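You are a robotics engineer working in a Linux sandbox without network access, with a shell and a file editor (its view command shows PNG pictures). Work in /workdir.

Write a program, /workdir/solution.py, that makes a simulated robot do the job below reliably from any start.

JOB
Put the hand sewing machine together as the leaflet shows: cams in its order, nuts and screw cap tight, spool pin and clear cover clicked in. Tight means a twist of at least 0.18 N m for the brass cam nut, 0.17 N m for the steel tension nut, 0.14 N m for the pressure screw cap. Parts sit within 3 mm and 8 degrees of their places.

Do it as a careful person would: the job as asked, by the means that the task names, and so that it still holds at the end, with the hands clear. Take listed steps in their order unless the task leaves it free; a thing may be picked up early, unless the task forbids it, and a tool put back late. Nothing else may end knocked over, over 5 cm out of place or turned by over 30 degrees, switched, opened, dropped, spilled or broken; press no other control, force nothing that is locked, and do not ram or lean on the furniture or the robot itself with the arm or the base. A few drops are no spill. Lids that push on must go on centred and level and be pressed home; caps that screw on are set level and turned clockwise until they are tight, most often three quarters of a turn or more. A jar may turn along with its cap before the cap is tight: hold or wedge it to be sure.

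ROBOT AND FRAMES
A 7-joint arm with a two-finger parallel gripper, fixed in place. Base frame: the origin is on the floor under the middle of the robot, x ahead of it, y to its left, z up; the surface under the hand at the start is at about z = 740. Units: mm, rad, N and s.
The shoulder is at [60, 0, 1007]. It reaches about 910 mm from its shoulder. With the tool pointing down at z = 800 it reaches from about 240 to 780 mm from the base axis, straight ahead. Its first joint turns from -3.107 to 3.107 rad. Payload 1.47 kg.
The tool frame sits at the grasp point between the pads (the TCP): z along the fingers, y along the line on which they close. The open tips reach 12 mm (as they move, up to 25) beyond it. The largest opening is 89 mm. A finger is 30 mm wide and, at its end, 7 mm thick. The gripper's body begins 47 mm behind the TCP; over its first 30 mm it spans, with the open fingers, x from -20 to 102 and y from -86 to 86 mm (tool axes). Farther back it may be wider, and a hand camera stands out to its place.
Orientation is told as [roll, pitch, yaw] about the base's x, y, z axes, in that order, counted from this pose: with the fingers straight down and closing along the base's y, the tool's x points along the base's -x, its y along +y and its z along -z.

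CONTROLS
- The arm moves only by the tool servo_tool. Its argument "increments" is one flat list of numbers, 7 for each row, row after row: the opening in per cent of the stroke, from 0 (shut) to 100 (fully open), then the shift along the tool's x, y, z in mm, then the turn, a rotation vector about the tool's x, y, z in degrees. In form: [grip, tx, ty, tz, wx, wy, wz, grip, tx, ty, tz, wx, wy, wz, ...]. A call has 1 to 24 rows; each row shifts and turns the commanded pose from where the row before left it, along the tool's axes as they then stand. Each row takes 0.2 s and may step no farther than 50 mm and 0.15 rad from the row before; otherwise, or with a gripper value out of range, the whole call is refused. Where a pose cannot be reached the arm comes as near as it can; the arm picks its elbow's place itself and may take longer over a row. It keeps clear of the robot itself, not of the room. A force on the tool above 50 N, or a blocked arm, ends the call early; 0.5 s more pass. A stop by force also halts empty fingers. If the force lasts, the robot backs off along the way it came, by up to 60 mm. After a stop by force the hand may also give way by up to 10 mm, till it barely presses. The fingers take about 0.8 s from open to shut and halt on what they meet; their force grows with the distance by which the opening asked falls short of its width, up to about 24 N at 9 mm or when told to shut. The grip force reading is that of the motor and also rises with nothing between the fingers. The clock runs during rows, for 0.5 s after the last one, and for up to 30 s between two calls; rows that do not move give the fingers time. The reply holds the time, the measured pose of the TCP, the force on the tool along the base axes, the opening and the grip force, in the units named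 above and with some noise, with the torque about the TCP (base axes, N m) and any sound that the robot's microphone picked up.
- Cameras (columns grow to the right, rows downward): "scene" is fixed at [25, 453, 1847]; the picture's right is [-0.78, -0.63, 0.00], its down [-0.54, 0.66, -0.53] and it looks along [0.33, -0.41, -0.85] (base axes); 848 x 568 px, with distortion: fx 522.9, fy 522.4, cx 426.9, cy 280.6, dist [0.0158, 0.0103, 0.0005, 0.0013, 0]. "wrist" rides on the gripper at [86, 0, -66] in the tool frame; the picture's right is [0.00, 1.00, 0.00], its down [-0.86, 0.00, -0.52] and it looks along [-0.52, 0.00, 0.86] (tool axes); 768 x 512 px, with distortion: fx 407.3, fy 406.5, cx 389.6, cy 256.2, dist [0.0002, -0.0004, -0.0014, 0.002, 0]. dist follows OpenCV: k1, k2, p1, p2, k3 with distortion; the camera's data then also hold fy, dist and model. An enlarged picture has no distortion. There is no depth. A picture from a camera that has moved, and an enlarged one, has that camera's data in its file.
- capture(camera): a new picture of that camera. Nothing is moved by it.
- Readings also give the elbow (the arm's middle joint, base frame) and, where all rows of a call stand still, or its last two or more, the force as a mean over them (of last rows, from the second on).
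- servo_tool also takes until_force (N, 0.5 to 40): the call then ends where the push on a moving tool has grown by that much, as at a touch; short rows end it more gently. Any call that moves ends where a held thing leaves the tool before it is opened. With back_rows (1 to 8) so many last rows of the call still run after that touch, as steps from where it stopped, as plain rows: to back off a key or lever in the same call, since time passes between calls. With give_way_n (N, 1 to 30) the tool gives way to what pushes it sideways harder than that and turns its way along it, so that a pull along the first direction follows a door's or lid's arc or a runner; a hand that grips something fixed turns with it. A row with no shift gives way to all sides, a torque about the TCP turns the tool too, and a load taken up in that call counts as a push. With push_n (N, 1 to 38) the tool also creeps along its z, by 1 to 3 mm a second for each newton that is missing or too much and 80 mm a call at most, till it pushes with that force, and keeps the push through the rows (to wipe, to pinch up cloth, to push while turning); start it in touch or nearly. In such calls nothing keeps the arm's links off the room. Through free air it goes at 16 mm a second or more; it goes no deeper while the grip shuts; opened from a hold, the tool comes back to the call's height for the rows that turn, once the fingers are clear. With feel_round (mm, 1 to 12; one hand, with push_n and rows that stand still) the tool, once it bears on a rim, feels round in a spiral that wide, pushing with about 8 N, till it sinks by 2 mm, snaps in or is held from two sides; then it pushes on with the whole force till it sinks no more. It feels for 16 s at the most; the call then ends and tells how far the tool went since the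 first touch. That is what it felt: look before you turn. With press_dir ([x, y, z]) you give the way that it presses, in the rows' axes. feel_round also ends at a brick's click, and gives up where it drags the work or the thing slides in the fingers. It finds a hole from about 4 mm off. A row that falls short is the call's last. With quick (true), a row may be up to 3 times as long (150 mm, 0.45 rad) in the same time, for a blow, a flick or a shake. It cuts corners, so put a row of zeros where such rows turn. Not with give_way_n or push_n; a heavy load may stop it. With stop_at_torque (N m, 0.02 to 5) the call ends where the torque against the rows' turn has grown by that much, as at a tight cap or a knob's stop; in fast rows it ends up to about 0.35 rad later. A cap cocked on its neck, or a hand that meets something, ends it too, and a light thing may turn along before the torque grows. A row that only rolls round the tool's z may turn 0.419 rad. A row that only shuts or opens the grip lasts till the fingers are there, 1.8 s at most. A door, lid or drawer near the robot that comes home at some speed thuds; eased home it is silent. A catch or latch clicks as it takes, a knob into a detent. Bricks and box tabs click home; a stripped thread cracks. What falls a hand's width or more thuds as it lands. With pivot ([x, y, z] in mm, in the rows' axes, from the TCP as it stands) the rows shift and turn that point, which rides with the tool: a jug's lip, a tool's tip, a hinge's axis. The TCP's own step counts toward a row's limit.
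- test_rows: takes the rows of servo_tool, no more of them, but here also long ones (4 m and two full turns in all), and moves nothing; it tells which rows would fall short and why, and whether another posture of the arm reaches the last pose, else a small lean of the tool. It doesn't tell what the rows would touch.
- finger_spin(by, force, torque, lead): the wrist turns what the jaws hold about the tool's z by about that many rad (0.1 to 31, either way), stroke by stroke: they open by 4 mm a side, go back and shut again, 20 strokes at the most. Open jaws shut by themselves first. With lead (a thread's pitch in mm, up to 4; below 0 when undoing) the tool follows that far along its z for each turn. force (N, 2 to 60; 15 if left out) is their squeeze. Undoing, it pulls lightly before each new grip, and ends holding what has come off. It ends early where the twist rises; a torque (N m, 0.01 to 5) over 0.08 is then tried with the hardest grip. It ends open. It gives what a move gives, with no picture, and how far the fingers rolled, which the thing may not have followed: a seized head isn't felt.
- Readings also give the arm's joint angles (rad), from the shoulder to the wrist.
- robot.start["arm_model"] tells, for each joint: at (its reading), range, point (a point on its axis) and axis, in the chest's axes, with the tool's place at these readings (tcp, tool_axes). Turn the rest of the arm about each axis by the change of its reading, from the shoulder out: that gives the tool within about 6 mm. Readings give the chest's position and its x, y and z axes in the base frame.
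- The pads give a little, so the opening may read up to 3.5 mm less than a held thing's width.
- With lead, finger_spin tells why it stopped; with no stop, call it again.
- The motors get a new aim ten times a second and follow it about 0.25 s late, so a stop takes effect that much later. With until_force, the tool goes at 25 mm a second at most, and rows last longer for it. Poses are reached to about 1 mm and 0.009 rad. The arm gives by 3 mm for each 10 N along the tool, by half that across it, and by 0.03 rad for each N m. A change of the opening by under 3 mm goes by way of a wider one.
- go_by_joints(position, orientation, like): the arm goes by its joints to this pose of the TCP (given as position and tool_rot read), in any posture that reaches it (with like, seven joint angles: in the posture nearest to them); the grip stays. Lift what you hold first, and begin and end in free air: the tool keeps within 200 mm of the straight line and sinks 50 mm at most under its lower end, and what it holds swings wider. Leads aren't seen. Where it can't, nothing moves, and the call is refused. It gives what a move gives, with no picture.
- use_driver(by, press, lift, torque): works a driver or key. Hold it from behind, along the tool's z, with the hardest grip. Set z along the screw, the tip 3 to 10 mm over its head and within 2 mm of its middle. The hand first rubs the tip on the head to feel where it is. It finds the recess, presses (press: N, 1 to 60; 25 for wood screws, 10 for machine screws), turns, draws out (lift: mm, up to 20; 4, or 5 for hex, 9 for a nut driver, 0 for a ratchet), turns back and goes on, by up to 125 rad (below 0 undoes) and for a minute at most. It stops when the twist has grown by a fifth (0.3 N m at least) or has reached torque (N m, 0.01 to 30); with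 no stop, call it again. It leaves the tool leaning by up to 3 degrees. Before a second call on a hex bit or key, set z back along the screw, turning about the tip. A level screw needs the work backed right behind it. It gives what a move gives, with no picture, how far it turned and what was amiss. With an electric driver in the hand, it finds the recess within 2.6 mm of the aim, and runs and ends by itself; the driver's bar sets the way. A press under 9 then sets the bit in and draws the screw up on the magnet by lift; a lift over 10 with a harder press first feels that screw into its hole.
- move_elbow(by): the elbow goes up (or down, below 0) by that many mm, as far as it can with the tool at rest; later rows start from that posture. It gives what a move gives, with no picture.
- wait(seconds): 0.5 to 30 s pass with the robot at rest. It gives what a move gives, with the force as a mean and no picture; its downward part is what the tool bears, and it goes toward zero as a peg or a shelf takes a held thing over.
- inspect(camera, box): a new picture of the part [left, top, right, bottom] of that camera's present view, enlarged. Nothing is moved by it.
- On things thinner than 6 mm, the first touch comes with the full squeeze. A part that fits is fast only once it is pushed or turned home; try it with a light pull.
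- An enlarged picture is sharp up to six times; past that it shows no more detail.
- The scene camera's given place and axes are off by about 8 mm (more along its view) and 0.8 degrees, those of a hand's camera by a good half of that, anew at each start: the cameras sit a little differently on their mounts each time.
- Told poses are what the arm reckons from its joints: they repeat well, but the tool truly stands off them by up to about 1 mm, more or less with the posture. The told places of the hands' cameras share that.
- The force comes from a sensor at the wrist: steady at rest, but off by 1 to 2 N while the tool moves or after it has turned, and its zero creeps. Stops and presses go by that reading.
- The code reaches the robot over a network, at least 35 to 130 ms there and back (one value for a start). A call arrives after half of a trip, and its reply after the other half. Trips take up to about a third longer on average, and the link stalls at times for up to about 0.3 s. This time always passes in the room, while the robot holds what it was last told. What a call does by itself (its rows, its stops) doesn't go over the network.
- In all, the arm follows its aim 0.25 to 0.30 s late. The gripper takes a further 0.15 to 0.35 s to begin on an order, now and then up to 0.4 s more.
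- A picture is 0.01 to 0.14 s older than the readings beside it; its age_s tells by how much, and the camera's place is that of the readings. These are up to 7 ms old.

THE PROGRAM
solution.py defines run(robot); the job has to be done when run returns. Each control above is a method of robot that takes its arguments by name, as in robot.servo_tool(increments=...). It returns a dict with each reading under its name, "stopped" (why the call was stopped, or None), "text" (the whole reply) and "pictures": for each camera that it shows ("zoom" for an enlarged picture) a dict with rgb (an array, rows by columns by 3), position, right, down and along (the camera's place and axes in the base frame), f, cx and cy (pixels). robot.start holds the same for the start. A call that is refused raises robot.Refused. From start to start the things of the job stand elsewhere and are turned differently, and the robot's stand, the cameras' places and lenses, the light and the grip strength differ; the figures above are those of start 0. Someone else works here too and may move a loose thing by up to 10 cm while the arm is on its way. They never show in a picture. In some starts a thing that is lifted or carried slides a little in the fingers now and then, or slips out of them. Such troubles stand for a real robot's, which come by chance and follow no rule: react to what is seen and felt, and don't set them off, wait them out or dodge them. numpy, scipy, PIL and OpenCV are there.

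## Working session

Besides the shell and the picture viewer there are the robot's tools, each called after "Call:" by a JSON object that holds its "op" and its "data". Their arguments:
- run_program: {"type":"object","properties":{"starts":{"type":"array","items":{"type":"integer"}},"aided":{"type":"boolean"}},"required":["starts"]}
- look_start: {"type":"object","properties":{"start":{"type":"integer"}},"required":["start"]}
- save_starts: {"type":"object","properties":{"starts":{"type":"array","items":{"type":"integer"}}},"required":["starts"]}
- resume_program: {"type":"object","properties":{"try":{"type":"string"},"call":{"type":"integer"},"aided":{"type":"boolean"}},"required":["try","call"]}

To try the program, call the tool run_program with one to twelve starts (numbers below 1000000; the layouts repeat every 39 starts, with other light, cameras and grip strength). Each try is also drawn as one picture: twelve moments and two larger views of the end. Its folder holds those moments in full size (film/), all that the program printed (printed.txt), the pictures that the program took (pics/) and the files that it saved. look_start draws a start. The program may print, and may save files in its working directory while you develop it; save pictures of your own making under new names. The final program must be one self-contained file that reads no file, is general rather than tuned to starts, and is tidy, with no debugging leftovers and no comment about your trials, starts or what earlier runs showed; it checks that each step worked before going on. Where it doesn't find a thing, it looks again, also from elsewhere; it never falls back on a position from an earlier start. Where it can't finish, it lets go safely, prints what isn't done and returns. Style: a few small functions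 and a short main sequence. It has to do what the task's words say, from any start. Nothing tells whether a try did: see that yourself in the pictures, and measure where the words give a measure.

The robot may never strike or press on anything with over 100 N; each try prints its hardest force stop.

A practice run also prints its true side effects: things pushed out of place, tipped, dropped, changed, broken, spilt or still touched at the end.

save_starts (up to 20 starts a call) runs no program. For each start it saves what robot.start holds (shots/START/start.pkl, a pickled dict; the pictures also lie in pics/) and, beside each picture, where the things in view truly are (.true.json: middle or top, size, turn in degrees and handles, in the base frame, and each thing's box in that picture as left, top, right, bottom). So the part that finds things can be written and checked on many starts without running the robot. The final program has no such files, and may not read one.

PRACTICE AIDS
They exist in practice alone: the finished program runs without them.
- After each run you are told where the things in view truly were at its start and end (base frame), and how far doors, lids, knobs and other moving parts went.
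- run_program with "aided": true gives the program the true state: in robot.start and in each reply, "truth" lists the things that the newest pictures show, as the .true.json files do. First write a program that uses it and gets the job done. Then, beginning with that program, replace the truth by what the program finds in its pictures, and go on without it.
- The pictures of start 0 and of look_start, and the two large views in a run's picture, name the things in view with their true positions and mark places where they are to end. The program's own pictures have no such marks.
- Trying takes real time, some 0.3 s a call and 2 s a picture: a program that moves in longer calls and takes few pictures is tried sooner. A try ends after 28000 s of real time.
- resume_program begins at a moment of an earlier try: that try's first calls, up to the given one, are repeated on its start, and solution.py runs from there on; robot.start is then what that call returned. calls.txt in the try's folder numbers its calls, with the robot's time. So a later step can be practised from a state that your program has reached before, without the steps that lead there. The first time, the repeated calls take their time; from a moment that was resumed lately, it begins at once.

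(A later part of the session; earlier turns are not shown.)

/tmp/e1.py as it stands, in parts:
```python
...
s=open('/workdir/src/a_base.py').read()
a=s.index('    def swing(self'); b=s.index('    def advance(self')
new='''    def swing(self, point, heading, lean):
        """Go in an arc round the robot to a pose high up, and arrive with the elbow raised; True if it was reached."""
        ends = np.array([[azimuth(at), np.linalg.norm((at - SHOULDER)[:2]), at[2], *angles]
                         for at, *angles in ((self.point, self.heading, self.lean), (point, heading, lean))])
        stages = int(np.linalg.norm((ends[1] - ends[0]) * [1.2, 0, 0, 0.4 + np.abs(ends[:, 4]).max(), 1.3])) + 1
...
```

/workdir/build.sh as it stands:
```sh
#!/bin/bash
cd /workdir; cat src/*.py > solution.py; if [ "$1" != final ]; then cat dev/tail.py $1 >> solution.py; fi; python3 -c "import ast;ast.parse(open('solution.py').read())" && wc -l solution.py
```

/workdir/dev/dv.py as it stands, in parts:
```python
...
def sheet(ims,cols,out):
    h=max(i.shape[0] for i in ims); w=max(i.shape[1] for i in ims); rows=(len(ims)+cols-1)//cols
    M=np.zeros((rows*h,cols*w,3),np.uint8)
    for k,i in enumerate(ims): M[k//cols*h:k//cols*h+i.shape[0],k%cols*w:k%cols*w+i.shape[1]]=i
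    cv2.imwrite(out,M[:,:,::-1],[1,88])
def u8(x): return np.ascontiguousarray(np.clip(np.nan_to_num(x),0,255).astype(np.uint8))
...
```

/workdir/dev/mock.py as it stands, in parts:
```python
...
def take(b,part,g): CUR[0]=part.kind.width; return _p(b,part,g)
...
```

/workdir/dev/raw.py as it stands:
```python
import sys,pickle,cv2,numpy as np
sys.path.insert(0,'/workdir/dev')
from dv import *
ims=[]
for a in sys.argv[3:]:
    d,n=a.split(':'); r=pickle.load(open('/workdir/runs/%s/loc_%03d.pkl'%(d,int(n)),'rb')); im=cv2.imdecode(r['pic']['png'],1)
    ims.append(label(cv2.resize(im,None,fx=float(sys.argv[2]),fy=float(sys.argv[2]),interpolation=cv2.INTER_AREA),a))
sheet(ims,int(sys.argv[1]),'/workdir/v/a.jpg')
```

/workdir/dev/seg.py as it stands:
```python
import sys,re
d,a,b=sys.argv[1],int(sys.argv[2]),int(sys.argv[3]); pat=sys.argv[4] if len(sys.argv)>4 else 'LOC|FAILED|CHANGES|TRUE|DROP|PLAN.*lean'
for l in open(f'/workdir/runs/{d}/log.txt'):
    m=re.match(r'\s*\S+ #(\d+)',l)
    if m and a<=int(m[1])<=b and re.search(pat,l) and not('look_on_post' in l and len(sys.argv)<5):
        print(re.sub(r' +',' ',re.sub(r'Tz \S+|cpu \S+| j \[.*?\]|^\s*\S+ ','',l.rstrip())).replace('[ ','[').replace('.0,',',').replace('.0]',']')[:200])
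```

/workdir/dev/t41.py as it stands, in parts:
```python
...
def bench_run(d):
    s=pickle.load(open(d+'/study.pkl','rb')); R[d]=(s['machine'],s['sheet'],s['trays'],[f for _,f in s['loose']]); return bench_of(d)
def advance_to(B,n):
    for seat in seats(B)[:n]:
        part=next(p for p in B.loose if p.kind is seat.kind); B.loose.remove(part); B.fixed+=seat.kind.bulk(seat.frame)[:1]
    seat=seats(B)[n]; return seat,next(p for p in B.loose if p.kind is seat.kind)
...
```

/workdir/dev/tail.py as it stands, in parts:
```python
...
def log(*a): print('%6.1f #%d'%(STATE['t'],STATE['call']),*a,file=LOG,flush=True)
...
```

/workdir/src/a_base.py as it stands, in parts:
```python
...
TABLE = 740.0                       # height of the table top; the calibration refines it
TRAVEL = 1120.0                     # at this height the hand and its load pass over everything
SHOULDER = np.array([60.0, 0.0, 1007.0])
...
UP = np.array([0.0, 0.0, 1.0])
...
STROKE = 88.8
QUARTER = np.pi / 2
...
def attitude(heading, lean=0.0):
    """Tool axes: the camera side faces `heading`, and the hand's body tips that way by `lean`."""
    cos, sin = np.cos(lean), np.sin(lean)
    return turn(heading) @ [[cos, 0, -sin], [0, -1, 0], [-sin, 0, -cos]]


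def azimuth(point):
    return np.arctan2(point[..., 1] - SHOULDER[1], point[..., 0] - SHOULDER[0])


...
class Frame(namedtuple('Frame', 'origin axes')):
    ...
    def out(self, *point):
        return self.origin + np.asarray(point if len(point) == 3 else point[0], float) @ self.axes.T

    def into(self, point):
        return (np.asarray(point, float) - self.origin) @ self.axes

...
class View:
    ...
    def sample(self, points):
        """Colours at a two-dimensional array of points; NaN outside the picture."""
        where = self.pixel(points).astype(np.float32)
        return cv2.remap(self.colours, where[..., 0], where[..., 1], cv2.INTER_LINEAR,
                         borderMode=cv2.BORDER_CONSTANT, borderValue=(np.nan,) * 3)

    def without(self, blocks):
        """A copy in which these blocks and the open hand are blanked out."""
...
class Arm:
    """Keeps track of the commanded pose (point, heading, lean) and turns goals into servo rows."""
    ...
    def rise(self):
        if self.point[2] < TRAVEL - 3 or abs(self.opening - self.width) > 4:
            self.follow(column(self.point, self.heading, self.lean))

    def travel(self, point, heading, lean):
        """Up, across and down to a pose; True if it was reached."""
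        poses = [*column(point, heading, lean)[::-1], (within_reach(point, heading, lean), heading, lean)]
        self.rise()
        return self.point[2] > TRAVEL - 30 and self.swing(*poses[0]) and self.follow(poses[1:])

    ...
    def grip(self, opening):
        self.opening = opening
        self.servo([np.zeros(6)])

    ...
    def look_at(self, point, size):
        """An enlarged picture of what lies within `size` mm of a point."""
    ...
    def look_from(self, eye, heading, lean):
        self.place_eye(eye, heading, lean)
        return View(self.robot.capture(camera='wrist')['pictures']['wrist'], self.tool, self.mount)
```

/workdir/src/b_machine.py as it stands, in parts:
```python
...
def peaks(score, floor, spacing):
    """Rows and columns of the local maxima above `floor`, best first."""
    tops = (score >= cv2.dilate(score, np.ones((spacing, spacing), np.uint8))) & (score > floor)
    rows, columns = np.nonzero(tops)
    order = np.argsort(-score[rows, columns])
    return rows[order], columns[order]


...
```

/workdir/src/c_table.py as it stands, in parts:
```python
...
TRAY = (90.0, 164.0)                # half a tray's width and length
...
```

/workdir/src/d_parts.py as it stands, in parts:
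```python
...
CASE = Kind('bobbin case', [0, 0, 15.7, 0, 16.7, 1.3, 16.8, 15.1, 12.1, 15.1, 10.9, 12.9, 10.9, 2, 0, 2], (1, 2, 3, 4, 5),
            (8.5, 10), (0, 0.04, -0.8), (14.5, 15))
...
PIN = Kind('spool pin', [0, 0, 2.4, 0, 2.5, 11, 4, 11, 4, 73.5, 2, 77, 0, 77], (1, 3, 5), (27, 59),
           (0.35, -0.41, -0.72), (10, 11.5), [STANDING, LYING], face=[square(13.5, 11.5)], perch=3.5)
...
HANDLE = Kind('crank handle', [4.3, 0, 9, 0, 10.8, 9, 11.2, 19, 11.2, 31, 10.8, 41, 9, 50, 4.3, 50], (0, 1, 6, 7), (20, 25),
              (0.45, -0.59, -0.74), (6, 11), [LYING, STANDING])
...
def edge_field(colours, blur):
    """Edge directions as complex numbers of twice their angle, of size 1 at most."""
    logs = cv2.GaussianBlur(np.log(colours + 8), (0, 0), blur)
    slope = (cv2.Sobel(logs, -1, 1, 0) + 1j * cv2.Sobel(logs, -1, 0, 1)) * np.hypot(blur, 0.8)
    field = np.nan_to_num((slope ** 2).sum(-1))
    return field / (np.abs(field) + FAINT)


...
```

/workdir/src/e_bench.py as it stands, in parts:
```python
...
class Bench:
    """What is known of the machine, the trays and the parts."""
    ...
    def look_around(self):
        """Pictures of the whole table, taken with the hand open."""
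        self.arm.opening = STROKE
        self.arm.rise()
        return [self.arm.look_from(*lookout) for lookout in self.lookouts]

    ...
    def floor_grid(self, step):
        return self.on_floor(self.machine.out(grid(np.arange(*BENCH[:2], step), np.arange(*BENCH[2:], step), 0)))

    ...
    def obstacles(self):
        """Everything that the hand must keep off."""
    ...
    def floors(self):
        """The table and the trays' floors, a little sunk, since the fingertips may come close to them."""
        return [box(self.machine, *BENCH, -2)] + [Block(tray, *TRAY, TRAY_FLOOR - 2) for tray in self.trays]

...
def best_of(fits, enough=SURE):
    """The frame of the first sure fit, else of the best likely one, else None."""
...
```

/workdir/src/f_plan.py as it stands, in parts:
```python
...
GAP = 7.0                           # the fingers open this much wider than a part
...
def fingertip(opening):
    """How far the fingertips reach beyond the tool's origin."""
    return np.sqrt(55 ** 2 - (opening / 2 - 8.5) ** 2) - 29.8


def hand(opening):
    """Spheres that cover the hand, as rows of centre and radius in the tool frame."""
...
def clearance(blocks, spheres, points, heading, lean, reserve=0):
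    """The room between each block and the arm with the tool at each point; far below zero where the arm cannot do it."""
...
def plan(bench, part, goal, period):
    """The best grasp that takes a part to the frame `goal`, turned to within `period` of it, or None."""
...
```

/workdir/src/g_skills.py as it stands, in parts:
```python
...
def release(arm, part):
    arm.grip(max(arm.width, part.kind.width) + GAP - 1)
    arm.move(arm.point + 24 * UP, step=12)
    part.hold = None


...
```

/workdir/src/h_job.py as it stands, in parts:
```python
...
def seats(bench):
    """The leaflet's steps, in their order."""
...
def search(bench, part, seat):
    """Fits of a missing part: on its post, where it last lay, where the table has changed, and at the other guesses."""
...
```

View /workdir/v/a.jpg

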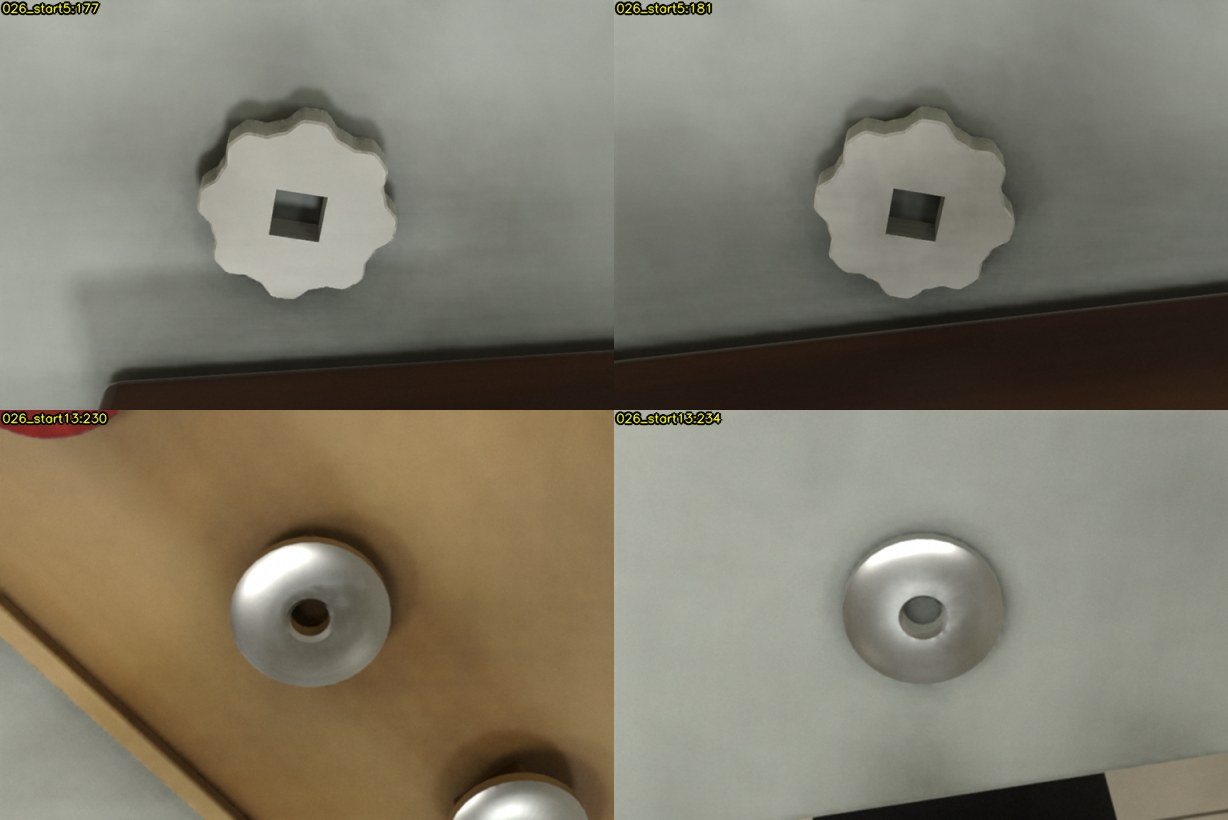

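```bash
cd /workdir && cat dev/t26.py && cat > dev/t48.py <<'E'
from t41 import *
ims=[]
for d in ('runs/026_start13','runs/026_start2'):
    B=bench_run(d); print(np.degrees(B.machine.yaw),B.machine.into(SHOULDER)); seat,part=advance_to(B,14); B.loose=[]; kind=part.kind
    blocks=B.obstacles()+B.floors(); sp=hand(kind.width+GAP); pts=B.floor_grid(15); P=pts.reshape(-1,3); best=np.full(len(P),-99.); bl=np.zeros(len(P))
    for lean in sorted(np.arange(-10,11)*.1,key=abs):
        for h in np.arange(-3,3.5,.25):
            foot=np.array([0,0,fingertip(kind.width)])
            c=clearance(blocks,sp,P+UP*(kind.grip[1]+ (11.5*abs(np.sin(lean)) if abs(lean)>.5 else 0))-attitude(h,lean)@foot,h,lean,10).min(0)
            new=(c>1)&(best<=1); bl[new]=abs(lean); best=np.maximum(best,c)
    im=np.zeros((len(P),3)); im[:,0]=255*(best<=1); im[:,1]=(best>1)*(255-200*bl); im[:,2]=(best>1)*200*bl
    ims.append(cv2.resize(u8(im.reshape(*pts.shape)[::-1]),None,fx=10,fy=10,interpolation=cv2.INTER_NEAREST))
sheet(ims,1,'v/a.jpg')
E
OMP_NUM_THREADS=1 python3 dev/t48.py
```

```text
from dv import *
exec(source())
R={**pickle.load(open('dev/det0.pkl','rb')),**pickle.load(open('dev/det1.pkl','rb'))}
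order=[CAMS[i] for i in (0,4,2,3,1)]
def bench_of(d):
    M,S,TR,F=R[d]
    B=Bench.__new__(Bench); B.machine=Frame(*M); B.sheet=Frame(*S); B.trays=[Frame(*t) for t in TR]; B.loose=[Part(k) for k in KINDS]; B.fixed=[]; B.cams=order
    for p,f in zip(B.loose,F):
        p.frame=Frame(*f) if f else None
        if p.kind.perch:
            height, radius = (15, 19) if p.kind is PIN else (p.kind.perch, 10)
            B.fixed.append(Block(Frame(B.on_floor(p.frame.origin), np.eye(3)), 0, 0, height, radius))
    return B
if __name__=='__main__':
  for i,d in enumerate(sorted(R)):
    if i%2!=int(sys.argv[1]): continue
    B=bench_of(d); out=[]; tp=[]; tr=[]; tops=[]
    for seat in seats(B):
        kind=seat.kind; part=next(p for p in B.loose if p.kind is kind)
        goal=seat.frame.moved(max(seat.slack-4,1)*seat.frame.axes[:,2])
        t0=time.time(); g=plan(B,part,goal,kind.period); tp.append(time.time()-t0); tag=''
        if not g:
            tag='*%s'%B.machine.into(part.frame.origin)[:2].round()
            for rest,place in product(kind.rests[:2],B.free_spots()):
                g=plan(B,part,kind.resting(place,azimuth(place),rest),0)
                if g: break
            if g:
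                part.frame=g.goal; g=plan(B,part,goal,kind.period)
                if not g: tag+='NO2'
        if not g: out.append(f'NONE {seat.kind.name}{tag}')
        else:
            p0=pose_for(g.start,g.hold); o=seat.frame.axes[:,2]; p1=pose_for(Frame(seat.frame.origin+(seat.mouth+17)*o,g.goal.axes),g.hold)
            if tag or abs(p0[2])>.01 or abs(p1[2])>.01: out.append(f'{seat.kind.name[:3]}{seat.kind.name[-2:]}{tag} {p0[2]:.1f}/{p1[2]:.1f}')
            part.hold,part.frame=g.hold,None
            t0=time.time(); r=route(B,part,p0,p1); tr.append(time.time()-t0)
            tops.append('--' if r is None else '%.0f'%(r[:,2].max()-max(p0[0][2],p1[0][2])))
        B.loose.remove(part); B.fixed+=kind.bulk(seat.frame)[:1]
    print(d[9:],'plan %.1f route %.1f'%(max(tp),max(tr)),', '.join(out),'\n     ',' '.join(tops),flush=True)
-89.81453152207267 [  82.85 -425.38  266.63]
-44.946078364692596 [  25.79 -492.94  266.81]
```

View /workdir/v/a.jpg

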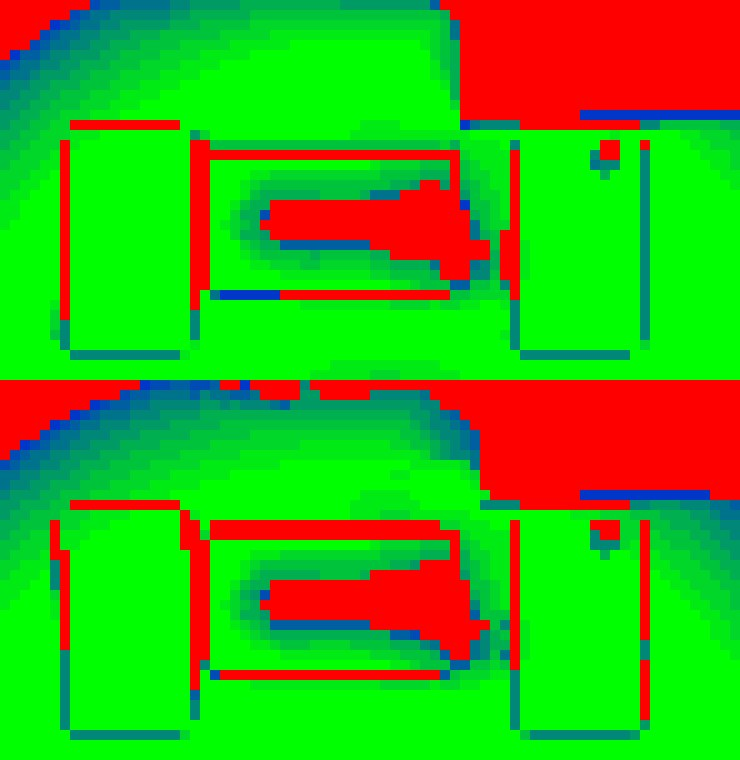

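```bash
cd /workdir && python3 dev/seg.py 026_start2 141 442 | head -50; echo; python3 dev/seg.py 026_start2 1916 2000 | head -20; echo; python3 dev/seg.py 026_start13 2560 2700 | head -14;  echo; python3 dev/seg.py 026_start13 1815 1900 | head -14
```

```text
#141 PLAN bobbin [-363.2 -95.6 9. ] zaxis 1.0 h -0.08 lean 0.29 -> h 1.26 lean 0.29 foot [10. 0. 31.9] 
#146 LOC 26 sight bobbin d [-0.8 -0.3 0. ] rot [-0. 0. 0.] sup 0.94 truth-fit [0.3 0.3 0.4] tilt 0 
#149 DROP at row 6 of 11
#150 FAILED the bobbin is not in the fingers
#154 TRUE orange bobbin [-238.3 -47.2 14.8] tilt 0
#162 LOC 28 examine bobbin d [0. 0. 0.] rot [0. 0. 0.] sup 0.00 
#196 CHANGES [[-269, -28, 9], [-353, -48, 9], [-208, 87, 0], [37, -229, 0], [-488, 329, 0], [494, 153, 0]]
#201 LOC 29 examine bobbin d [-14.9 4. -0. ] rot [0. -0. -0.] sup 0.53 truth-fit [23.1 -39.3 0.4] tilt 0 
#201 LOC 30 examine bobbin d [-15.6 6.8 -0. ] rot [-0. -0. -29.9] sup 0.43 truth-fit [24.6 -39.4 -4.5] tilt 0 
#204 LOC 31 examine bobbin d [-1.6 -3.7 0. ] rot [0. 0. 0.] sup 0.09 
#204 LOC 32 examine bobbin d [4.1 -5.4 0. ] rot [0. -0. 47.2] sup 0.18 
#208 LOC 33 examine bobbin d [1.8 2.4 0. ] rot [-0. 0. -0.] sup 0.10 
#208 LOC 34 examine bobbin d [0.7 -4.5 0. ] rot [-0. 0. 44.8] sup 0.30 
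#213 LOC 35 examine bobbin d [10.5 7.8 0. ] rot [0. 0. 0.] sup 0.13 
#213 LOC 36 examine bobbin d [-15.4 4.2 -0. ] rot [0. 0. -43.4] sup 0.18 
#218 LOC 37 examine bobbin d [13.2 13.8 0. ] rot [0. -0. 0.] sup 0.29 
#218 LOC 38 examine bobbin d [13.2 22. 0. ] rot [-0. -0. -34.] sup 0.33 
#218 PLAN bobbin [-282.4 -35.8 9. ] zaxis 1.0 h 0.02 lean 0.29 -> h 1.26 lean 0.29 foot [10. 0. 31.9] 
#224 LOC 39 sight bobbin d [7.2 4.9 -0. ] rot [-0. -0. -0.] sup 0.46 truth-fit [15.9 -44.2 0.4] tilt 0 
#227 FAILED the bobbin is not in the fingers
#231 TRUE orange bobbin [-238.3 -47.2 14.8] tilt 0
#238 LOC 41 examine bobbin d [-3.7 -0.9 -0. ] rot [0. 0. -0.] sup 0.45 truth-fit [26.8 -38.4 0.4] tilt 0 
#272 CHANGES [[-272, -31, 9], [-353, -48, 9], [-206, 69, 0], [256, 329, 0], [496, 152, 0], [518, 329, 0]]
#277 LOC 42 examine bobbin d [-14.3 3. -0. ] rot [0. 0. -0.] sup 0.52 truth-fit [26.7 -38.4 0.4] tilt 0 
#277 LOC 43 examine bobbin d [-14.1 5.9 -0. ] rot [-0. -0. -30.5] sup 0.50 truth-fit [27.3 -38.4 -4.5] tilt 0 
#280 LOC 44 examine bobbin d [0.6 0.4 0. ] rot [0. 0. 0.] sup 0.10 
#280 LOC 45 examine bobbin d [-4.2 9.7 -0. ] rot [-0. -0. -43.8] sup 0.26 
#284 LOC 46 examine bobbin d [15.2 15.8 0. ] rot [-0. 0. -0.] sup 0.43 
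#284 LOC 47 examine bobbin d [1.8 2.9 0. ] rot [0. -0. 48.2] sup 0.36 
#287 LOC 48 examine bobbin d [13. 16.1 0. ] rot [-0. -0. 0.] sup 0.27 
#287 LOC 49 examine bobbin d [21.3 -6.2 0. ] rot [-0. 0. 44.9] sup 0.11 
#290 LOC 50 examine bobbin d [11.1 -11.7 0. ] rot [0. 0. -0.] sup 0.16 
#290 LOC 51 examine bobbin d [9.6 -17.1 -0. ] rot [-0. 0. 52.5] sup 0.19 
#290 PLAN bobbin [-284.3 -38.9 9. ] zaxis 1.0 h -0.51 lean 0.29 -> h 1.26 lean 0.29 foot [10. 0. 31.9] 
#296 LOC 52 sight bobbin d [7.1 0. -0. ] rot [0. 0. -0.] sup 0.50 truth-fit [19.6 -38.4 0.4] tilt 0 
#299 FAILED the bobbin is not in the fingers
#303 TRUE orange bobbin [-238.3 -47.2 14.8] tilt 0
#310 LOC 54 examine bobbin d [-2.9 1.9 -0. ] rot [0. -0. 0.] sup 0.50 truth-fit [29.6 -40.2 0.4] tilt 0 
#344 CHANGES [[-272, -30, 9], [-353, -48, 9], [476, 154, 0], [65, 57, 60], [-5, -17, 60], [336, 153, 0]]
#349 LOC 55 examine bobbin d [-17.5 4.1 -0. ] rot [0. -0. -0.] sup 0.50 truth-fit [28.8 -40.5 0.4] tilt 0 
#349 LOC 56 examine bobbin d [-18. 6.7 -0. ] rot [-0. -0. -28.5] sup 0.51 truth-fit [30. -40.5 -4.5] tilt 0 
#354 LOC 57 examine bobbin d [9.6 10. 0. ] rot [0. 0. -0.] sup 0.29 
#354 LOC 58 examine bobbin d [11.1 5.9 0. ] rot [0. 0. -36.3] sup 0.25 
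#357 LOC 59 examine bobbin d [7.1 -0.2 -0. ] rot [0. -0. -0.] sup 0.10 
#357 LOC 60 examine bobbin d [21.9 18.9 -0. ] rot [0. 0. -135.2] sup 0.51 
#361 LOC 61 examine bobbin d [7.1 12.9 -0. ] rot [-0. -0. -0.] sup 0.34 
#361 LOC 62 examine bobbin d [4.4 -9.9 0. ] rot [-0. 0. 45.4] sup 0.35 
#365 LOC 63 examine bobbin d [9.2 13.2 0. ] rot [0. 0. 0.] sup 0.29 
#365 LOC 64 examine bobbin d [11.5 -4.6 -0. ] rot [0. -0. 37.9] sup 0.19 
#365 FAILED the bobbin cannot be grasped

#1916 PLAN screw cap [-344.6 -45.7 9. ] zaxis 1.0 h 0.01 lean 0.00 -> h -0.01 lean -0.00 foot [0. 0. 35.1] 
#1921 LOC 311 sight screw cap d [0. 0. 0.] rot [0. 0. 0.] sup 0.00 truth-fit [571.2 -30.2 -8.6] tilt 180 
#1921 FAILED the screw cap is not where it was seen
#1932 LOC 313 examine screw cap d [0. 0. 0.] rot [0. 0. 0.] sup 0.00 truth-fit [571.2 -30.2 -8.6] tilt 180 
#1966 CHANGES [[80, 329, 0], [-240, -40, 9], [-353, -48, 9], [-362, 40, 9], [-488, 290, 0], [449, -37, 9]]
#1969 LOC 314 examine screw cap d [5.3 3.1 0. ] rot [0. 0. -0.] sup 0.47 truth-fit [0.3 1.9 0.4] tilt 180 
#1969 LOC 315 examine screw cap d [8.4 -5.2 0. ] rot [-0. 0. 43.3] sup 0.43 truth-fit [0.4 2.2 -0.4] tilt 180 
#1969 LOC 316 examine screw cap d [4.8 6. 0. ] rot [0. -0. -0.] sup 0.70 truth-fit [0.8 -1.1 0.4] tilt 180 
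#1973 LOC 317 examine screw cap d [-8.6 -2. -0. ] rot [0. 0. -0.] sup 0.34 
#1973 LOC 318 examine screw cap d [-8.5 0.6 -0. ] rot [0. 0. -30.7] sup 0.39 
#1973 LOC 319 examine screw cap d [-6.6 -3.4 -0. ] rot [-0. -0. 0.] sup 0.35 
#1976 LOC 320 examine screw cap d [0. 0. 0.] rot [0. 0. 0.] sup 0.00 truth-fit [578.4 -34.9 -8.6] tilt 180 
#1976 LOC 321 examine screw cap d [-16.8 27. -0. ] rot [-0. -0. -48.5] sup 0.06 truth-fit [599.1 -53.3 -9.4] tilt 180 
#1976 LOC 322 examine screw cap d [0. 0. 0.] rot [0. 0. 0.] sup 0.00 truth-fit [578.4 -34.9 -8.6] tilt 180 
#1979 LOC 323 examine screw cap d [-19.7 20. -0. ] rot [-0. -0. 0.] sup 0.17 truth-fit [543. -122.8 -8.6] tilt 180 
#1979 LOC 324 examine screw cap d [1.2 13.3 -0. ] rot [-0. 0. 135.9] sup 0.23 truth-fit [541.8 -124.1 -9.4] tilt 180 
#1979 LOC 325 examine screw cap d [-18.8 17.5 -0. ] rot [0. 0. -0.] sup 0.11 truth-fit [542.2 -120.3 -8.6] tilt 180 
#1982 LOC 326 examine screw cap d [3.7 -3.3 -0. ] rot [0. 0. 0.] sup 0.06 truth-fit [431.8 -365.8 0.4] tilt 180 
#1982 LOC 327 examine screw cap d [3.5 2.1 -0. ] rot [0. -0. 135.] sup 0.16 truth-fit [451.5 -379.3 -0.4] tilt 180 
#1982 LOC 328 examine screw cap d [4.6 -0.8 0. ] rot [-0. -0. 0.] sup 0.04 truth-fit [431. -368.3 0.4] tilt 180 

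#2560 PLAN crank handle [389.7 -159.2 20.2] zaxis -0.0 h -0.68 lean 0.00 -> h -1.21 lean -0.00 foot [-25. 0. 19.9] 
#2566 LOC 414 sight crank handle d [0.5 -0.1 0. ] rot [0. 0. 0.2] sup 0.77 truth-fit [-0.8 -1. 0.4] tilt 90 
#2569 DROP at row 4 of 9
#2570 FAILED the crank handle is not in the fingers
#2574 TRUE wooden crank handle [317.1 -53.1 19.6] tilt 88
#2581 LOC 416 examine crank handle d [-13.3 -23.3 0. ] rot [-0. -0. 95.9] sup 0.27 truth-fit [93.8 93.7 -0.6] tilt 88 
#2616 CHANGES [[-124, 262, 0], [306, -53, 9], [-200, -68, 0], [139, 136, 0], [-352, -162, 9], [334, -3, 9]]
#2620 LOC 417 examine crank handle d [9.3 -4.1 0. ] rot [-0. 0. 19.5] sup 0.31 truth-fit [-321.1 -445.8 8.4] tilt 88 
#2620 LOC 418 examine crank handle d [-7. 6. -0.] rot [-0. -0. -0.] sup 0.29 truth-fit [-306.2 -447.6 -5.4] tilt 88 
#2624 LOC 419 examine crank handle d [23.9 14.8 -0. ] rot [-0. -0. -85.7] sup 0.50 
#2624 LOC 420 examine crank handle d [0. -8.7 -0. ] rot [0. -0. -0.] sup 0.28 
#2629 LOC 421 examine crank handle d [-6.2 -25.9 0. ] rot [-0. -0. -7.] sup 0.60 truth-fit [23.4 -488. 8.4] tilt 88 
#2629 LOC 422 examine crank handle d [-3.8 13.1 -0. ] rot [0. -0. 0.] sup 0.23 truth-fit [20.9 -530.1 -5.4] tilt 88 
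#2633 LOC 423 examine crank handle d [-12.8 -32.6 -0. ] rot [0. -0. 7.4] sup 0.15 

#1815 PLAN spring cup [-316.8 12.6 9. ] zaxis 1.0 h -0.04 lean -0.00 -> h -0.04 lean -0.00 foot [0. 0. 28.1] 
#1822 LOC 286 sight spring cup d [-0.9 0.9 0. ] rot [0. 0. 0.] sup 0.94 truth-fit [1.2 -1. -0.4] tilt 0 
#1825 DROP at row 13 of 18
#1826 FAILED the spring cup is not in the fingers
#1830 TRUE spring cup [-122.9 256.3 10.6] tilt 90
#1837 LOC 288 examine spring cup d [0. 0. 0.] rot [0. 0. 0.] sup 0.00 
#1871 CHANGES [[-124, 262, 0], [-200, -70, 0], [139, 134, 0], [-354, -162, 9], [102, -229, 0], [423, -229, 0]]
#1875 LOC 289 examine spring cup d [-3.4 -2. 0. ] rot [-0. -0. -0.] sup 0.38 truth-fit [-1.8 1.4 2.6] tilt 90 
#1875 LOC 290 examine spring cup d [6. -6.4 -0. ] rot [-0. 0. 113.3] sup 0.87 truth-fit [0.1 -1.5 -1.4] tilt 90 
#1875 LOC 291 examine spring cup d [-5.7 1.1 -0. ] rot [-0. -0. -0.] sup 0.37 truth-fit [0.5 -1.7 2.6] tilt 90 
#1875 FAILED the spring cup cannot be grasped
#1885 LOC 293 examine spring cup d [0. 0. 0.] rot [0. 0. 0.] sup 0.00 
```

```bash
cd /workdir && python3 dev/raw.py 3 0.55 026_start2:29 026_start2:39 026_start2:314 026_start13:417 026_start13:289 026_start13:332 026_start13:30 026_start24:30 026_start5:36 && python3 dev/seg.py 026_start13 128 200 | head -20
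```

```text
#128 LOC 24 examine red cam d [0.2 0.7 0. ] rot [0. -0. -0.9] sup 0.93 truth-fit [1.1 -0.3 -0.4] tilt 0 
#128 PLAN bobbin case [-259.9 -214.3 0. ] zaxis 1.0 h -1.01 lean 0.20 -> h 1.09 lean 0.20 foot [2. 0. 32.9] 
#132 LOC 25 sight bobbin case d [-0.6 0.2 -0. ] rot [0. -0. -0.] sup 0.86 truth-fit [0.6 -0.7 -0.9] tilt 0 
#135 DROP at row 10 of 15
#136 FAILED the bobbin case is not in the fingers
#140 TRUE bobbin case [-197. -73.5 15.6] tilt 43
#147 LOC 27 examine bobbin case d [-1.9 0.5 0. ] rot [0. -0. 0.] sup 0.04 truth-fit [143.5 -63.2 8.1] tilt 43 
#181 CHANGES [[-200, -75, 0], [-158, -16, 60], [-158, -229, 0], [98, -229, 0], [508, 156, 0], [-488, 329, 0]]
#186 LOC 28 examine bobbin case d [1.2 -0.7 0. ] rot [-0. -0. 0.] sup 0.35 truth-fit [-0.2 -2.3 8.1] tilt 43 
#186 LOC 29 examine bobbin case d [-14. -6.2 0. ] rot [-0. -0. -6.3] sup 0.30 truth-fit [15.1 4.1 -1.2] tilt 43 
#186 LOC 30 examine bobbin case d [1.1 -2.7 0. ] rot [0. 0. 0.] sup 0.30 truth-fit [-0.1 -0.3 8.1] tilt 43 
#189 LOC 31 examine bobbin case d [12.1 -14.5 -0. ] rot [0. 0. -0.] sup 0.39 truth-fit [-69.6 53.3 -52.4] tilt 43 
#189 LOC 32 examine bobbin case d [10.5 -18.8 0. ] rot [-0. -0. -179.5] sup 0.47 truth-fit [-53. 57.7 -61.7] tilt 43 
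#189 LOC 33 examine bobbin case d [12.1 -15.3 0. ] rot [-0. -0. -0.] sup 0.52 truth-fit [-69.7 54.2 -52.4] tilt 43 
#192 LOC 34 examine bobbin case d [-22.3 9.8 -0. ] rot [-0. 0. 0.] sup 0.11 truth-fit [177.7 29.7 8.1] tilt 43 
#192 LOC 35 examine bobbin case d [-13.4 5.1 0. ] rot [-0. 0. 0.3] sup 0.31 truth-fit [168.8 34.4 -1.2] tilt 43 
#192 LOC 36 examine bobbin case d [-22.5 -2.2 -0. ] rot [0. 0. 0.] sup 0.13 truth-fit [177.9 41.7 8.1] tilt 43 
#197 LOC 37 examine bobbin case d [9.6 -3.5 -0. ] rot [0. 0. 0.] sup 0.05 truth-fit [145. 299.6 8.1] tilt 43 
#197 LOC 38 examine bobbin case d [-14.5 4.1 0. ] rot [0. 0. -0.] sup 0.30 truth-fit [169.1 291.9 -1.2] tilt 43 
#197 LOC 39 examine bobbin case d [9.6 -2.2 -0. ] rot [0. -0. -0.] sup 0.06 truth-fit [145. 298.2 8.1] tilt 43 
```

View /workdir/v/a.jpg

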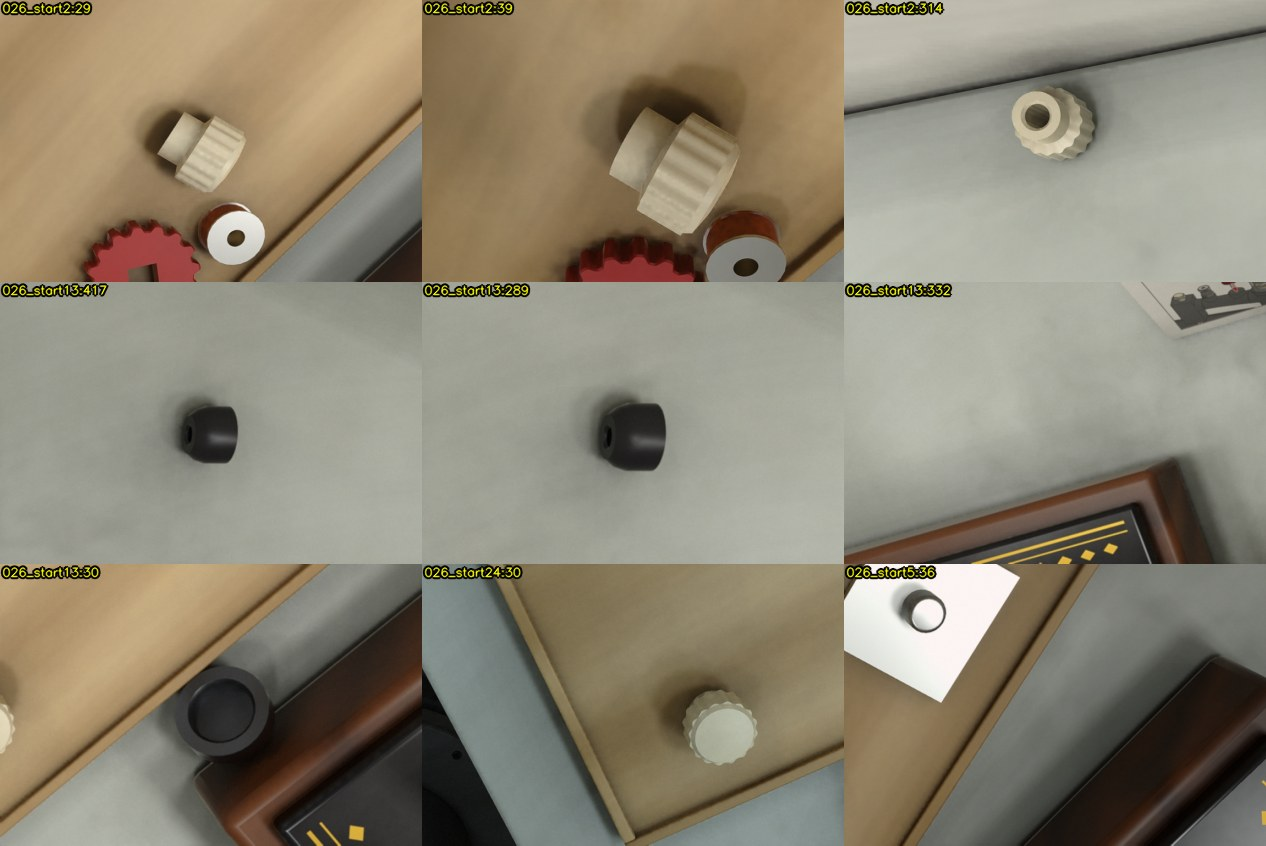

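```bash
cd /workdir && cp -r src old/src_026 && cat > dev/scatter.py <<'E'

# ---- practice harness: scatter the parts, then photograph the changes from the lookouts
import random
def pack(v): return dict(png=cv2.imencode('.png',v.rgb)[1],f=v.focal[0],fy=v.focal[1],cx=v.centre[0],cy=v.centre[1],dist=v.dist,tool=tuple(v.tool))
def survey(bench,dropped,name):
    arm=bench.arm; arm.opening=STROKE; arm.rise(); out=dict(dropped=dropped,looks=[],truth={},mount=tuple(arm.mount))
    for lookout,first in zip(bench.lookouts,bench.first_views):
        view=arm.look_from(*lookout); tr=list(STATE['truth'])
        rays=view.rays(np.moveaxis(np.indices((512,768))[::-1],0,-1)).reshape(512,768,3); before=first.sample(view.eye.origin+450*rays)
        old,new=(np.abs(edge_field(c,0.8)) for c in(before,view.without([]).colours+0*cv2.GaussianBlur(before,(5,5),0)))
        fresh=cv2.GaussianBlur(np.maximum(new-cv2.dilate(old,np.ones((3,3)))-0.15,0),(0,0),9); zooms=[]
        for r,c in list(zip(*peaks(fresh,0.006,31)))[:8]:
            z=arm.look_at(view.eye.origin+rays[r,c]*(TABLE+15-view.eye.origin[2])/rays[r,c,2],65); tr+=STATE['truth']; zooms.append(dict(pack(z),at=(c,r),score=fresh[r,c]))
        for t in tr: out['truth'][(t['name'],tuple(np.round(np.array(t['centre'])/8)))]=t
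        out['looks'].append(dict(first=pack(first),view=pack(view),zooms=zooms)); log('LOOK',len(zooms))
    pickle.dump(out,open(name,'wb'))
def scatter(robot):
    arm=Arm(robot); bench=Bench(arm); steps=seats(bench); random.shuffle(steps); dropped=[]
    steps.sort(key=lambda s:s.kind not in(PIN,CASE,HANDLE))
    for k,seat in enumerate(steps[:16]):
        kind=seat.kind; part=next(p for p in bench.loose if p.kind is kind and p.frame is not False)
        for _ in range(2):
            try:
                part.frame=part.frame or best_of(search(bench,part,seat))
                grasp=plan(bench,part,part.frame,0); take(bench,part,grasp); break
            except Exception as e: log('ERR',e); release(arm,part); arm.rise(); part.frame=None
        if part.hold:
            u=random.random(); tray=random.choice(bench.trays); s=random.choice((-1,1))
            if u<0.45: p=tray.out(s*(TRAY[0]-2.5)+random.uniform(-8,8),random.uniform(-150,120),45)
            elif u<0.65: p=bench.machine.out(random.uniform(-170,170),s*random.uniform(95,115),95)
            elif u<0.8: p=bench.machine.out(random.uniform(-170,120),s*random.uniform(70,85),110)
            else: p=bench.machine.out(random.uniform(-400,100),random.uniform(120,230),110)
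            p[2]+=part.hold.origin[2]; h=azimuth(p)+random.uniform(-1,1)
            if abs(bench.machine.into(p)[0])<290: h=bench.machine.yaw+np.sign(bench.machine.into(p)[1])*QUARTER
            lean=random.uniform(0.1,0.5)
            while clearance(bench.obstacles(),hand(kind.width+20),p[None],h,lean).min()<5 and p[2]<TRAVEL:
                if clearance(bench.obstacles(),hand(kind.width+20),p[None],azimuth(p),lean).min()>5: h=azimuth(p); break
                p[2]+=20
            if p[2]>TABLE+260: p=bench.machine.out(random.uniform(-300,-100),random.uniform(-170,-120),140); h=azimuth(p)
            arm.travel(p,h,lean); arm.grip(kind.width+18); arm.rise(); log('DROPPED',kind.name,bench.machine.into(p)); dropped.append(kind.name); part.hold=None
        part.frame=False; bench.loose.remove(part)
        if k in(7,15):
            survey(bench,list(dropped),'scatter%d.pkl'%k)
            if k==7: bench.first_views=bench.look_around(); dropped=[]
_run=scatter
E
./build.sh dev/scatter.py && cat dev/mock.py | head -40
```

```text
1448 solution.py
from dv import *
import t26
exec(source())
st=pickle.load(open('shots/0/start.pkl','rb'))
class Robot:
    start=st; Refused=KeyError
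    def __init__(s): s.p=np.array(st['position'],float); s.R=Rotation.from_euler('xyz',st['tool_rot']).as_matrix()@np.diag([-1.,1,-1]); s.w=88.8; s.j=st['joint angles'][6]; s.n=0
    def rep(s,stop=None): s.n+=1; return dict(position=s.p.tolist(),tool_rot=Rotation.from_matrix(s.R@np.diag([-1.,1,-1])).as_euler('xyz').tolist(),gripper_width=s.w,grip_force=24,stopped=stop,text='heard: snap',wrist_force=[0,0,0],wrist_torque=[0,0,0],**{'joint angles':[0]*6+[s.j]},pictures=dict(wrist=st['pictures']['wrist'],zoom=st['pictures']['wrist']))
    def servo_tool(s,increments,**k):
        for r in np.reshape(increments,(-1,7)):
            assert np.linalg.norm(r[1:4])<=50 and np.linalg.norm(r[4:])<=(24.0 if abs(r[1:6]).max()<1e-9 else 8.59),r
            s.p=s.p+s.R@r[1:4]; s.R=s.R@Rotation.from_rotvec(r[4:],degrees=True).as_matrix(); s.j+=np.radians(r[6]); s.w=max(r[0]*.888,CUR[0])
        return s.rep('torque' if 'stop_at_torque' in k else None)
    def go_by_joints(s,position,orientation,like): s.p=np.array(position); s.R=Rotation.from_euler('xyz',orientation).as_matrix()@np.diag([-1.,1,-1]); s.j=like[6]; return s.rep()
    def wait(s,**k): return s.rep()
    def capture(s,**k): return s.rep()
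    def inspect(s,camera,box): assert 0<=box[0]<box[2]<=768 and 0<=box[1]<box[3]<=512,box; return s.rep()
CUR=[0]
def init(B,arm):
    M,S,TR,F=t26.R['runs/014_start0']
    B.arm=arm; B.machine=Frame(*M); B.sheet=Frame(*S); B.trays=[Frame(*t) for t in TR]; B.loose=[Part(k) for k in KINDS]; B.fixed=[]; B.cams=CAMS; B.white=np.zeros(3)
    for p,f in zip(B.loose,F): p.guesses=[Frame(*f)]
    B.take_stock(); B.first_views=B.look_around(); print(B.changes(PLATE))
Bench.__init__=init; _l=locate; _p=take
def locate(kind,view,expected,*a):
    t=time.time(); out=_l(kind,view,expected,*a); T.append(time.time()-t); return (expected,1.0,*out[2:])
def take(b,part,g): CUR[0]=part.kind.width; return _p(b,part,g)
discord=lambda *a:np.zeros(1); T=[]
r=Robot(); run(r); print('calls',r.n,'locate s',np.round(T,1))
```

Call:
{"op": "run_program", "data": {"starts": [4,6,7,9], "aided": true}}

```text
start 4: the program ran to its end; ended at 849 s after 668 calls; force stops 0; side effects: sm cup on the floor; picture: runs/027_start4/film.png
truly, at the start (base frame, mm): bobbin case middle [461.0, 488.0, 756.0], turned -143.0 degrees; orange bobbin middle [427.0, 388.0, 755.0], turned -17.0 degrees; bobbin cover plate middle [591.0, 390.0, 758.0], turned -89.0 degrees; blue stitch cam middle [526.0, 473.0, 753.0], turned -89.0 degrees; yellow stitch cam middle [543.0, 582.0, 744.0], turned 132.0 degrees; red stitch cam middle [398.0, 472.0, 753.0], turned -89.0 degrees; white stitch cam middle [590.0, 474.0, 753.0], turned -89.0 degrees; green stitch cam middle [456.0, 570.0, 744.0], turned 144.0 degrees; tension disc middle [377.0, -198.0, 758.0], turned -90.0 degrees; tension disc middle [441.0, -198.0, 758.0], turned -90.0 degrees; spring cup middle [331.0, 542.0, 748.0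], turned 118.0 degrees; red spool felt middle [505.0, -198.0, 758.0], turned -90.0 degrees; teal thread spool middle [584.0, -364.0, 768.0], turned 86.0 degrees; wooden crank handle middle [377.0, -282.0, 761.0], turned 90.0 degrees; clear cam cover middle [505.0, -282.0, 779.0], turned -90.0 degrees; steel tension nut middle [610.0, -197.0, 755.0], turned -139.0 degrees
truly, at the end (base frame, mm): bobbin case middle [374.0, 322.0, 747.0], turned -122.0 degrees; orange bobbin middle [456.0, 321.0, 750.0], turned 0.0 degrees; bobbin cover plate middle [535.0, -167.0, 765.0], turned -97.0 degrees; blue stitch cam middle [823.0, 46.0, 744.0], turned 174.0 degrees; yellow stitch cam middle [521.0, -326.0, 757.0], turned 38.0 degrees; red stitch cam middle [399.0, 472.0, 753.0], turned -89.0 degrees; white stitch cam middle [590.0, 474.0, 753.0], turned -89.0 degrees; green stitch cam middle [413.0, 301.0, 744.0], turned 126.0 degrees; tension disc middle [446.0, -325.0, 756.0], turned -50.0 degrees; tension disc middle [372.0, -141.0, 749.0], turned -68.0 degrees; red spool felt middle [521.0, -160.0, 755.0], turned 3.0 degrees; teal thread spool middle [490.0, 351.0, 767.0], turned -166.0 degrees; wooden crank handle middle [529.0, 358.0, 762.0], turned 60.0 degrees; brass cam nut middle [315.0, -53.0, 747.0], turned -125.0 degrees; clear cam cover middle [587.0, -103.0, 767.0], turned 84.0 degrees; steel tension nut middle [451.0, -310.0, 759.0], turned -163.0 degrees

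start 6: the program ran to its end; ended at 676 s after 587 calls; force stops 0; side effects: sm cam yellow on the floor; sm dome on the floor; sm handle on the floor; picture: runs/027_start6/film.png
truly, at the start (base frame, mm): bobbin case middle [150.0, 347.0, 747.0], turned -99.0 degrees; orange bobbin middle [-53.0, 505.0, 746.0], turned 39.0 degrees; bobbin cover plate middle [29.0, 627.0, 758.0], turned 30.0 degrees; blue stitch cam middle [332.0, 692.0, 744.0], turned -115.0 degrees; yellow stitch cam middle [142.0, 753.0, 753.0], turned -45.0 degrees; red stitch cam middle [-39.0, 572.0, 753.0], turned -45.0 degrees; white stitch cam middle [-118.0, 616.0, 744.0], turned -24.0 degrees; green stitch cam middle [-24.0, 723.0, 744.0], turned 134.0 degrees; tension disc middle [433.0, 102.0, 758.0], turned -47.0 degrees; tension disc middle [479.0, 146.0, 758.0], turned -47.0 degrees; spring cup middle [147.0, 626.0, 757.0], turned -124.0 degrees; red spool felt middle [526.0, 190.0, 758.0], turned -47.0 degrees; teal thread spool middle [730.0, 162.0, 768.0], turned -103.0 degrees; wooden crank handle middle [490.0, 41.0, 761.0], turned 132.0 degrees; brass cam nut middle [607.0, 270.0, 755.0], turned 151.0 degrees; clear cam cover middle [583.0, 129.0, 779.0], turned -47.0 degrees
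truly, at the end (base frame, mm): bobbin case middle [342.0, 509.0, 807.0], turned -125.0 degrees; orange bobbin middle [41.0, 500.0, 755.0], turned 72.0 degrees; bobbin cover plate middle [29.0, 627.0, 758.0], turned 30.0 degrees; blue stitch cam middle [332.0, 692.0, 744.0], turned -115.0 degrees; yellow stitch cam middle [-105.0, 268.0, 4.0], turned 107.0 degrees; red stitch cam middle [381.0, 136.0, 752.0], turned -93.0 degrees; white stitch cam middle [349.0, 504.0, 819.0], turned -87.0 degrees; green stitch cam middle [548.0, 266.0, 757.0], turned 89.0 degrees; tension disc middle [155.0, 447.0, 753.0], turned 157.0 degrees; tension disc middle [108.0, 381.0, 742.0], turned 6.0 degrees; spring cup middle [147.0, 626.0, 757.0], turned -124.0 degrees; red spool felt middle [45.0, 431.0, 742.0], turned -151.0 degrees; teal thread spool middle [124.0, 526.0, 778.0], turned -47.0 degrees; wooden crank handle middle [-73.0, 438.0, 11.0], turned -137.0 degrees; brass cam nut middle [14.0, 532.0, 755.0], turned -136.0 degrees; clear cam cover middle [-266.0, 481.0, 27.0], turned -62.0 degrees

start 7: the program ran to its end; ended at 857 s after 685 calls; force stops 0; side effects: sm cup on the floor; picture: runs/027_start7/film.png
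truly, at the start (base frame, mm): bobbin case middle [612.0, 130.0, 747.0], turned -122.0 degrees; orange bobbin middle [304.0, 347.0, 746.0], turned -137.0 degrees; bobbin cover plate middle [469.0, 198.0, 758.0], turned -90.0 degrees; blue stitch cam middle [370.0, 301.0, 753.0], turned 69.0 degrees; yellow stitch cam middle [533.0, 282.0, 753.0], turned -90.0 degrees; red stitch cam middle [418.0, 372.0, 744.0], turned -76.0 degrees; white stitch cam middle [385.0, 207.0, 753.0], turned 52.0 degrees; green stitch cam middle [292.0, 218.0, 753.0], turned -13.0 degrees; tension disc middle [277.0, -398.0, 758.0], turned -90.0 degrees; tension disc middle [341.0, -398.0, 758.0], turned -90.0 degrees; spring cup middle [241.0, -72.0, 748.0], turned 38.0 degrees; red spool felt middle [405.0, -398.0, 758.0], turned -90.0 degrees; teal thread spool middle [469.0, -482.0, 777.0], turned -90.0 degrees; wooden crank handle middle [277.0, -482.0, 761.0], turned 90.0 degrees; brass cam nut middle [487.0, -424.0, 755.0], turned 80.0 degrees; clear cam cover middle [489.0, -594.0, 770.0], turned 95.0 degrees
truly, at the end (base frame, mm): bobbin case middle [318.0, -128.0, 756.0], turned 67.0 degrees; orange bobbin middle [292.0, -185.0, 746.0], turned -178.0 degrees; bobbin cover plate middle [585.0, 45.0, 749.0], turned -64.0 degrees; red stitch cam middle [378.0, 136.0, 751.0], turned -104.0 degrees; green stitch cam middle [601.0, -52.0, 744.0], turned -99.0 degrees; tension disc middle [341.0, -398.0, 758.0], turned -90.0 degrees; red spool felt middle [393.0, 308.0, 751.0], turned 28.0 degrees; teal thread spool middle [469.0, -482.0, 777.0], turned -90.0 degrees; wooden crank handle middle [363.0, 376.0, 751.0], turned 107.0 degrees; clear cam cover middle [325.0,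 307.0, 782.0], turned 159.0 degrees; sewing machine leaflet middle [688.0, -510.0, 873.0], turned -90.0 degrees; tension board middle [405.0, -440.0, 751.0], turned -90.0 degrees

start 9: the program ran to its end; ended at 709 s after 603 calls; force stops 0; side effects: sm cam red on the floor; sm handle on the floor; picture: runs/027_start9/film.png
truly, at the start (base frame, mm): bobbin case middle [273.0, 145.0, 747.0], turned -125.0 degrees; orange bobbin middle [323.0, 276.0, 755.0], turned 119.0 degrees; bobbin cover plate middle [416.0, 289.0, 758.0], turned -70.0 degrees; blue stitch cam middle [457.0, 378.0, 744.0], turned -121.0 degrees; yellow stitch cam middle [583.0, 282.0, 753.0], turned -90.0 degrees; red stitch cam middle [345.0, 376.0, 744.0], turned -144.0 degrees; white stitch cam middle [629.0, 91.0, 744.0], turned -129.0 degrees; green stitch cam middle [456.0, 176.0, 753.0], turned 99.0 degrees; tension disc middle [327.0, -398.0, 758.0], turned -90.0 degrees; tension disc middle [391.0, -398.0, 758.0], turned -90.0 degrees; spring cup middle [271.0, 321.0, 748.0], turned -128.0 degrees; red spool felt middle [455.0, -398.0, 758.0], turned -90.0 degrees; teal thread spool middle [565.0, -584.0, 768.0], turned 82.0 degrees; wooden crank handle middle [327.0, -482.0, 761.0], turned 89.0 degrees; brass cam nut middle [537.0, -399.0, 755.0], turned -93.0 degrees; clear cam cover middle [455.0, -482.0, 779.0], turned -90.0 degrees
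truly, at the end (base frame, mm): bobbin case middle [479.0, -342.0, 756.0], turned 166.0 degrees; orange bobbin middle [393.0, -357.0, 767.0], turned 121.0 degrees; bobbin cover plate middle [429.0, 137.0, 757.0], turned -90.0 degrees; blue stitch cam middle [457.0, 378.0, 744.0], turned -121.0 degrees; yellow stitch cam middle [583.0, 282.0, 753.0], turned -90.0 degrees; white stitch cam middle [640.0, -26.0, 748.0], turned -37.0 degrees; green stitch cam middle [386.0, -361.0, 756.0], turned 173.0 degrees; tension disc middle [651.0, -39.0, 742.0], turned -179.0 degrees; tension disc middle [391.0, -398.0, 758.0], turned -90.0 degrees; spring cup middle [791.0, -102.0, 748.0], turned -8.0 degrees; red spool felt middle [351.0, 57.0, 742.0], turned -12.0 degrees; teal thread spool middle [315.0, 383.0, 754.0], turned 121.0 degrees; brass cam nut middle [533.0, 184.0, 755.0], turned -87.0 degrees; clear cam cover middle [510.0, 144.0, 783.0], turned -36.0 degrees; steel tension nut middle [474.0, 135.0, 747.0], turned 45.0 degrees; pressure screw cap middle [620.0, 36.0, 752.0], turned 112.0 degrees
```

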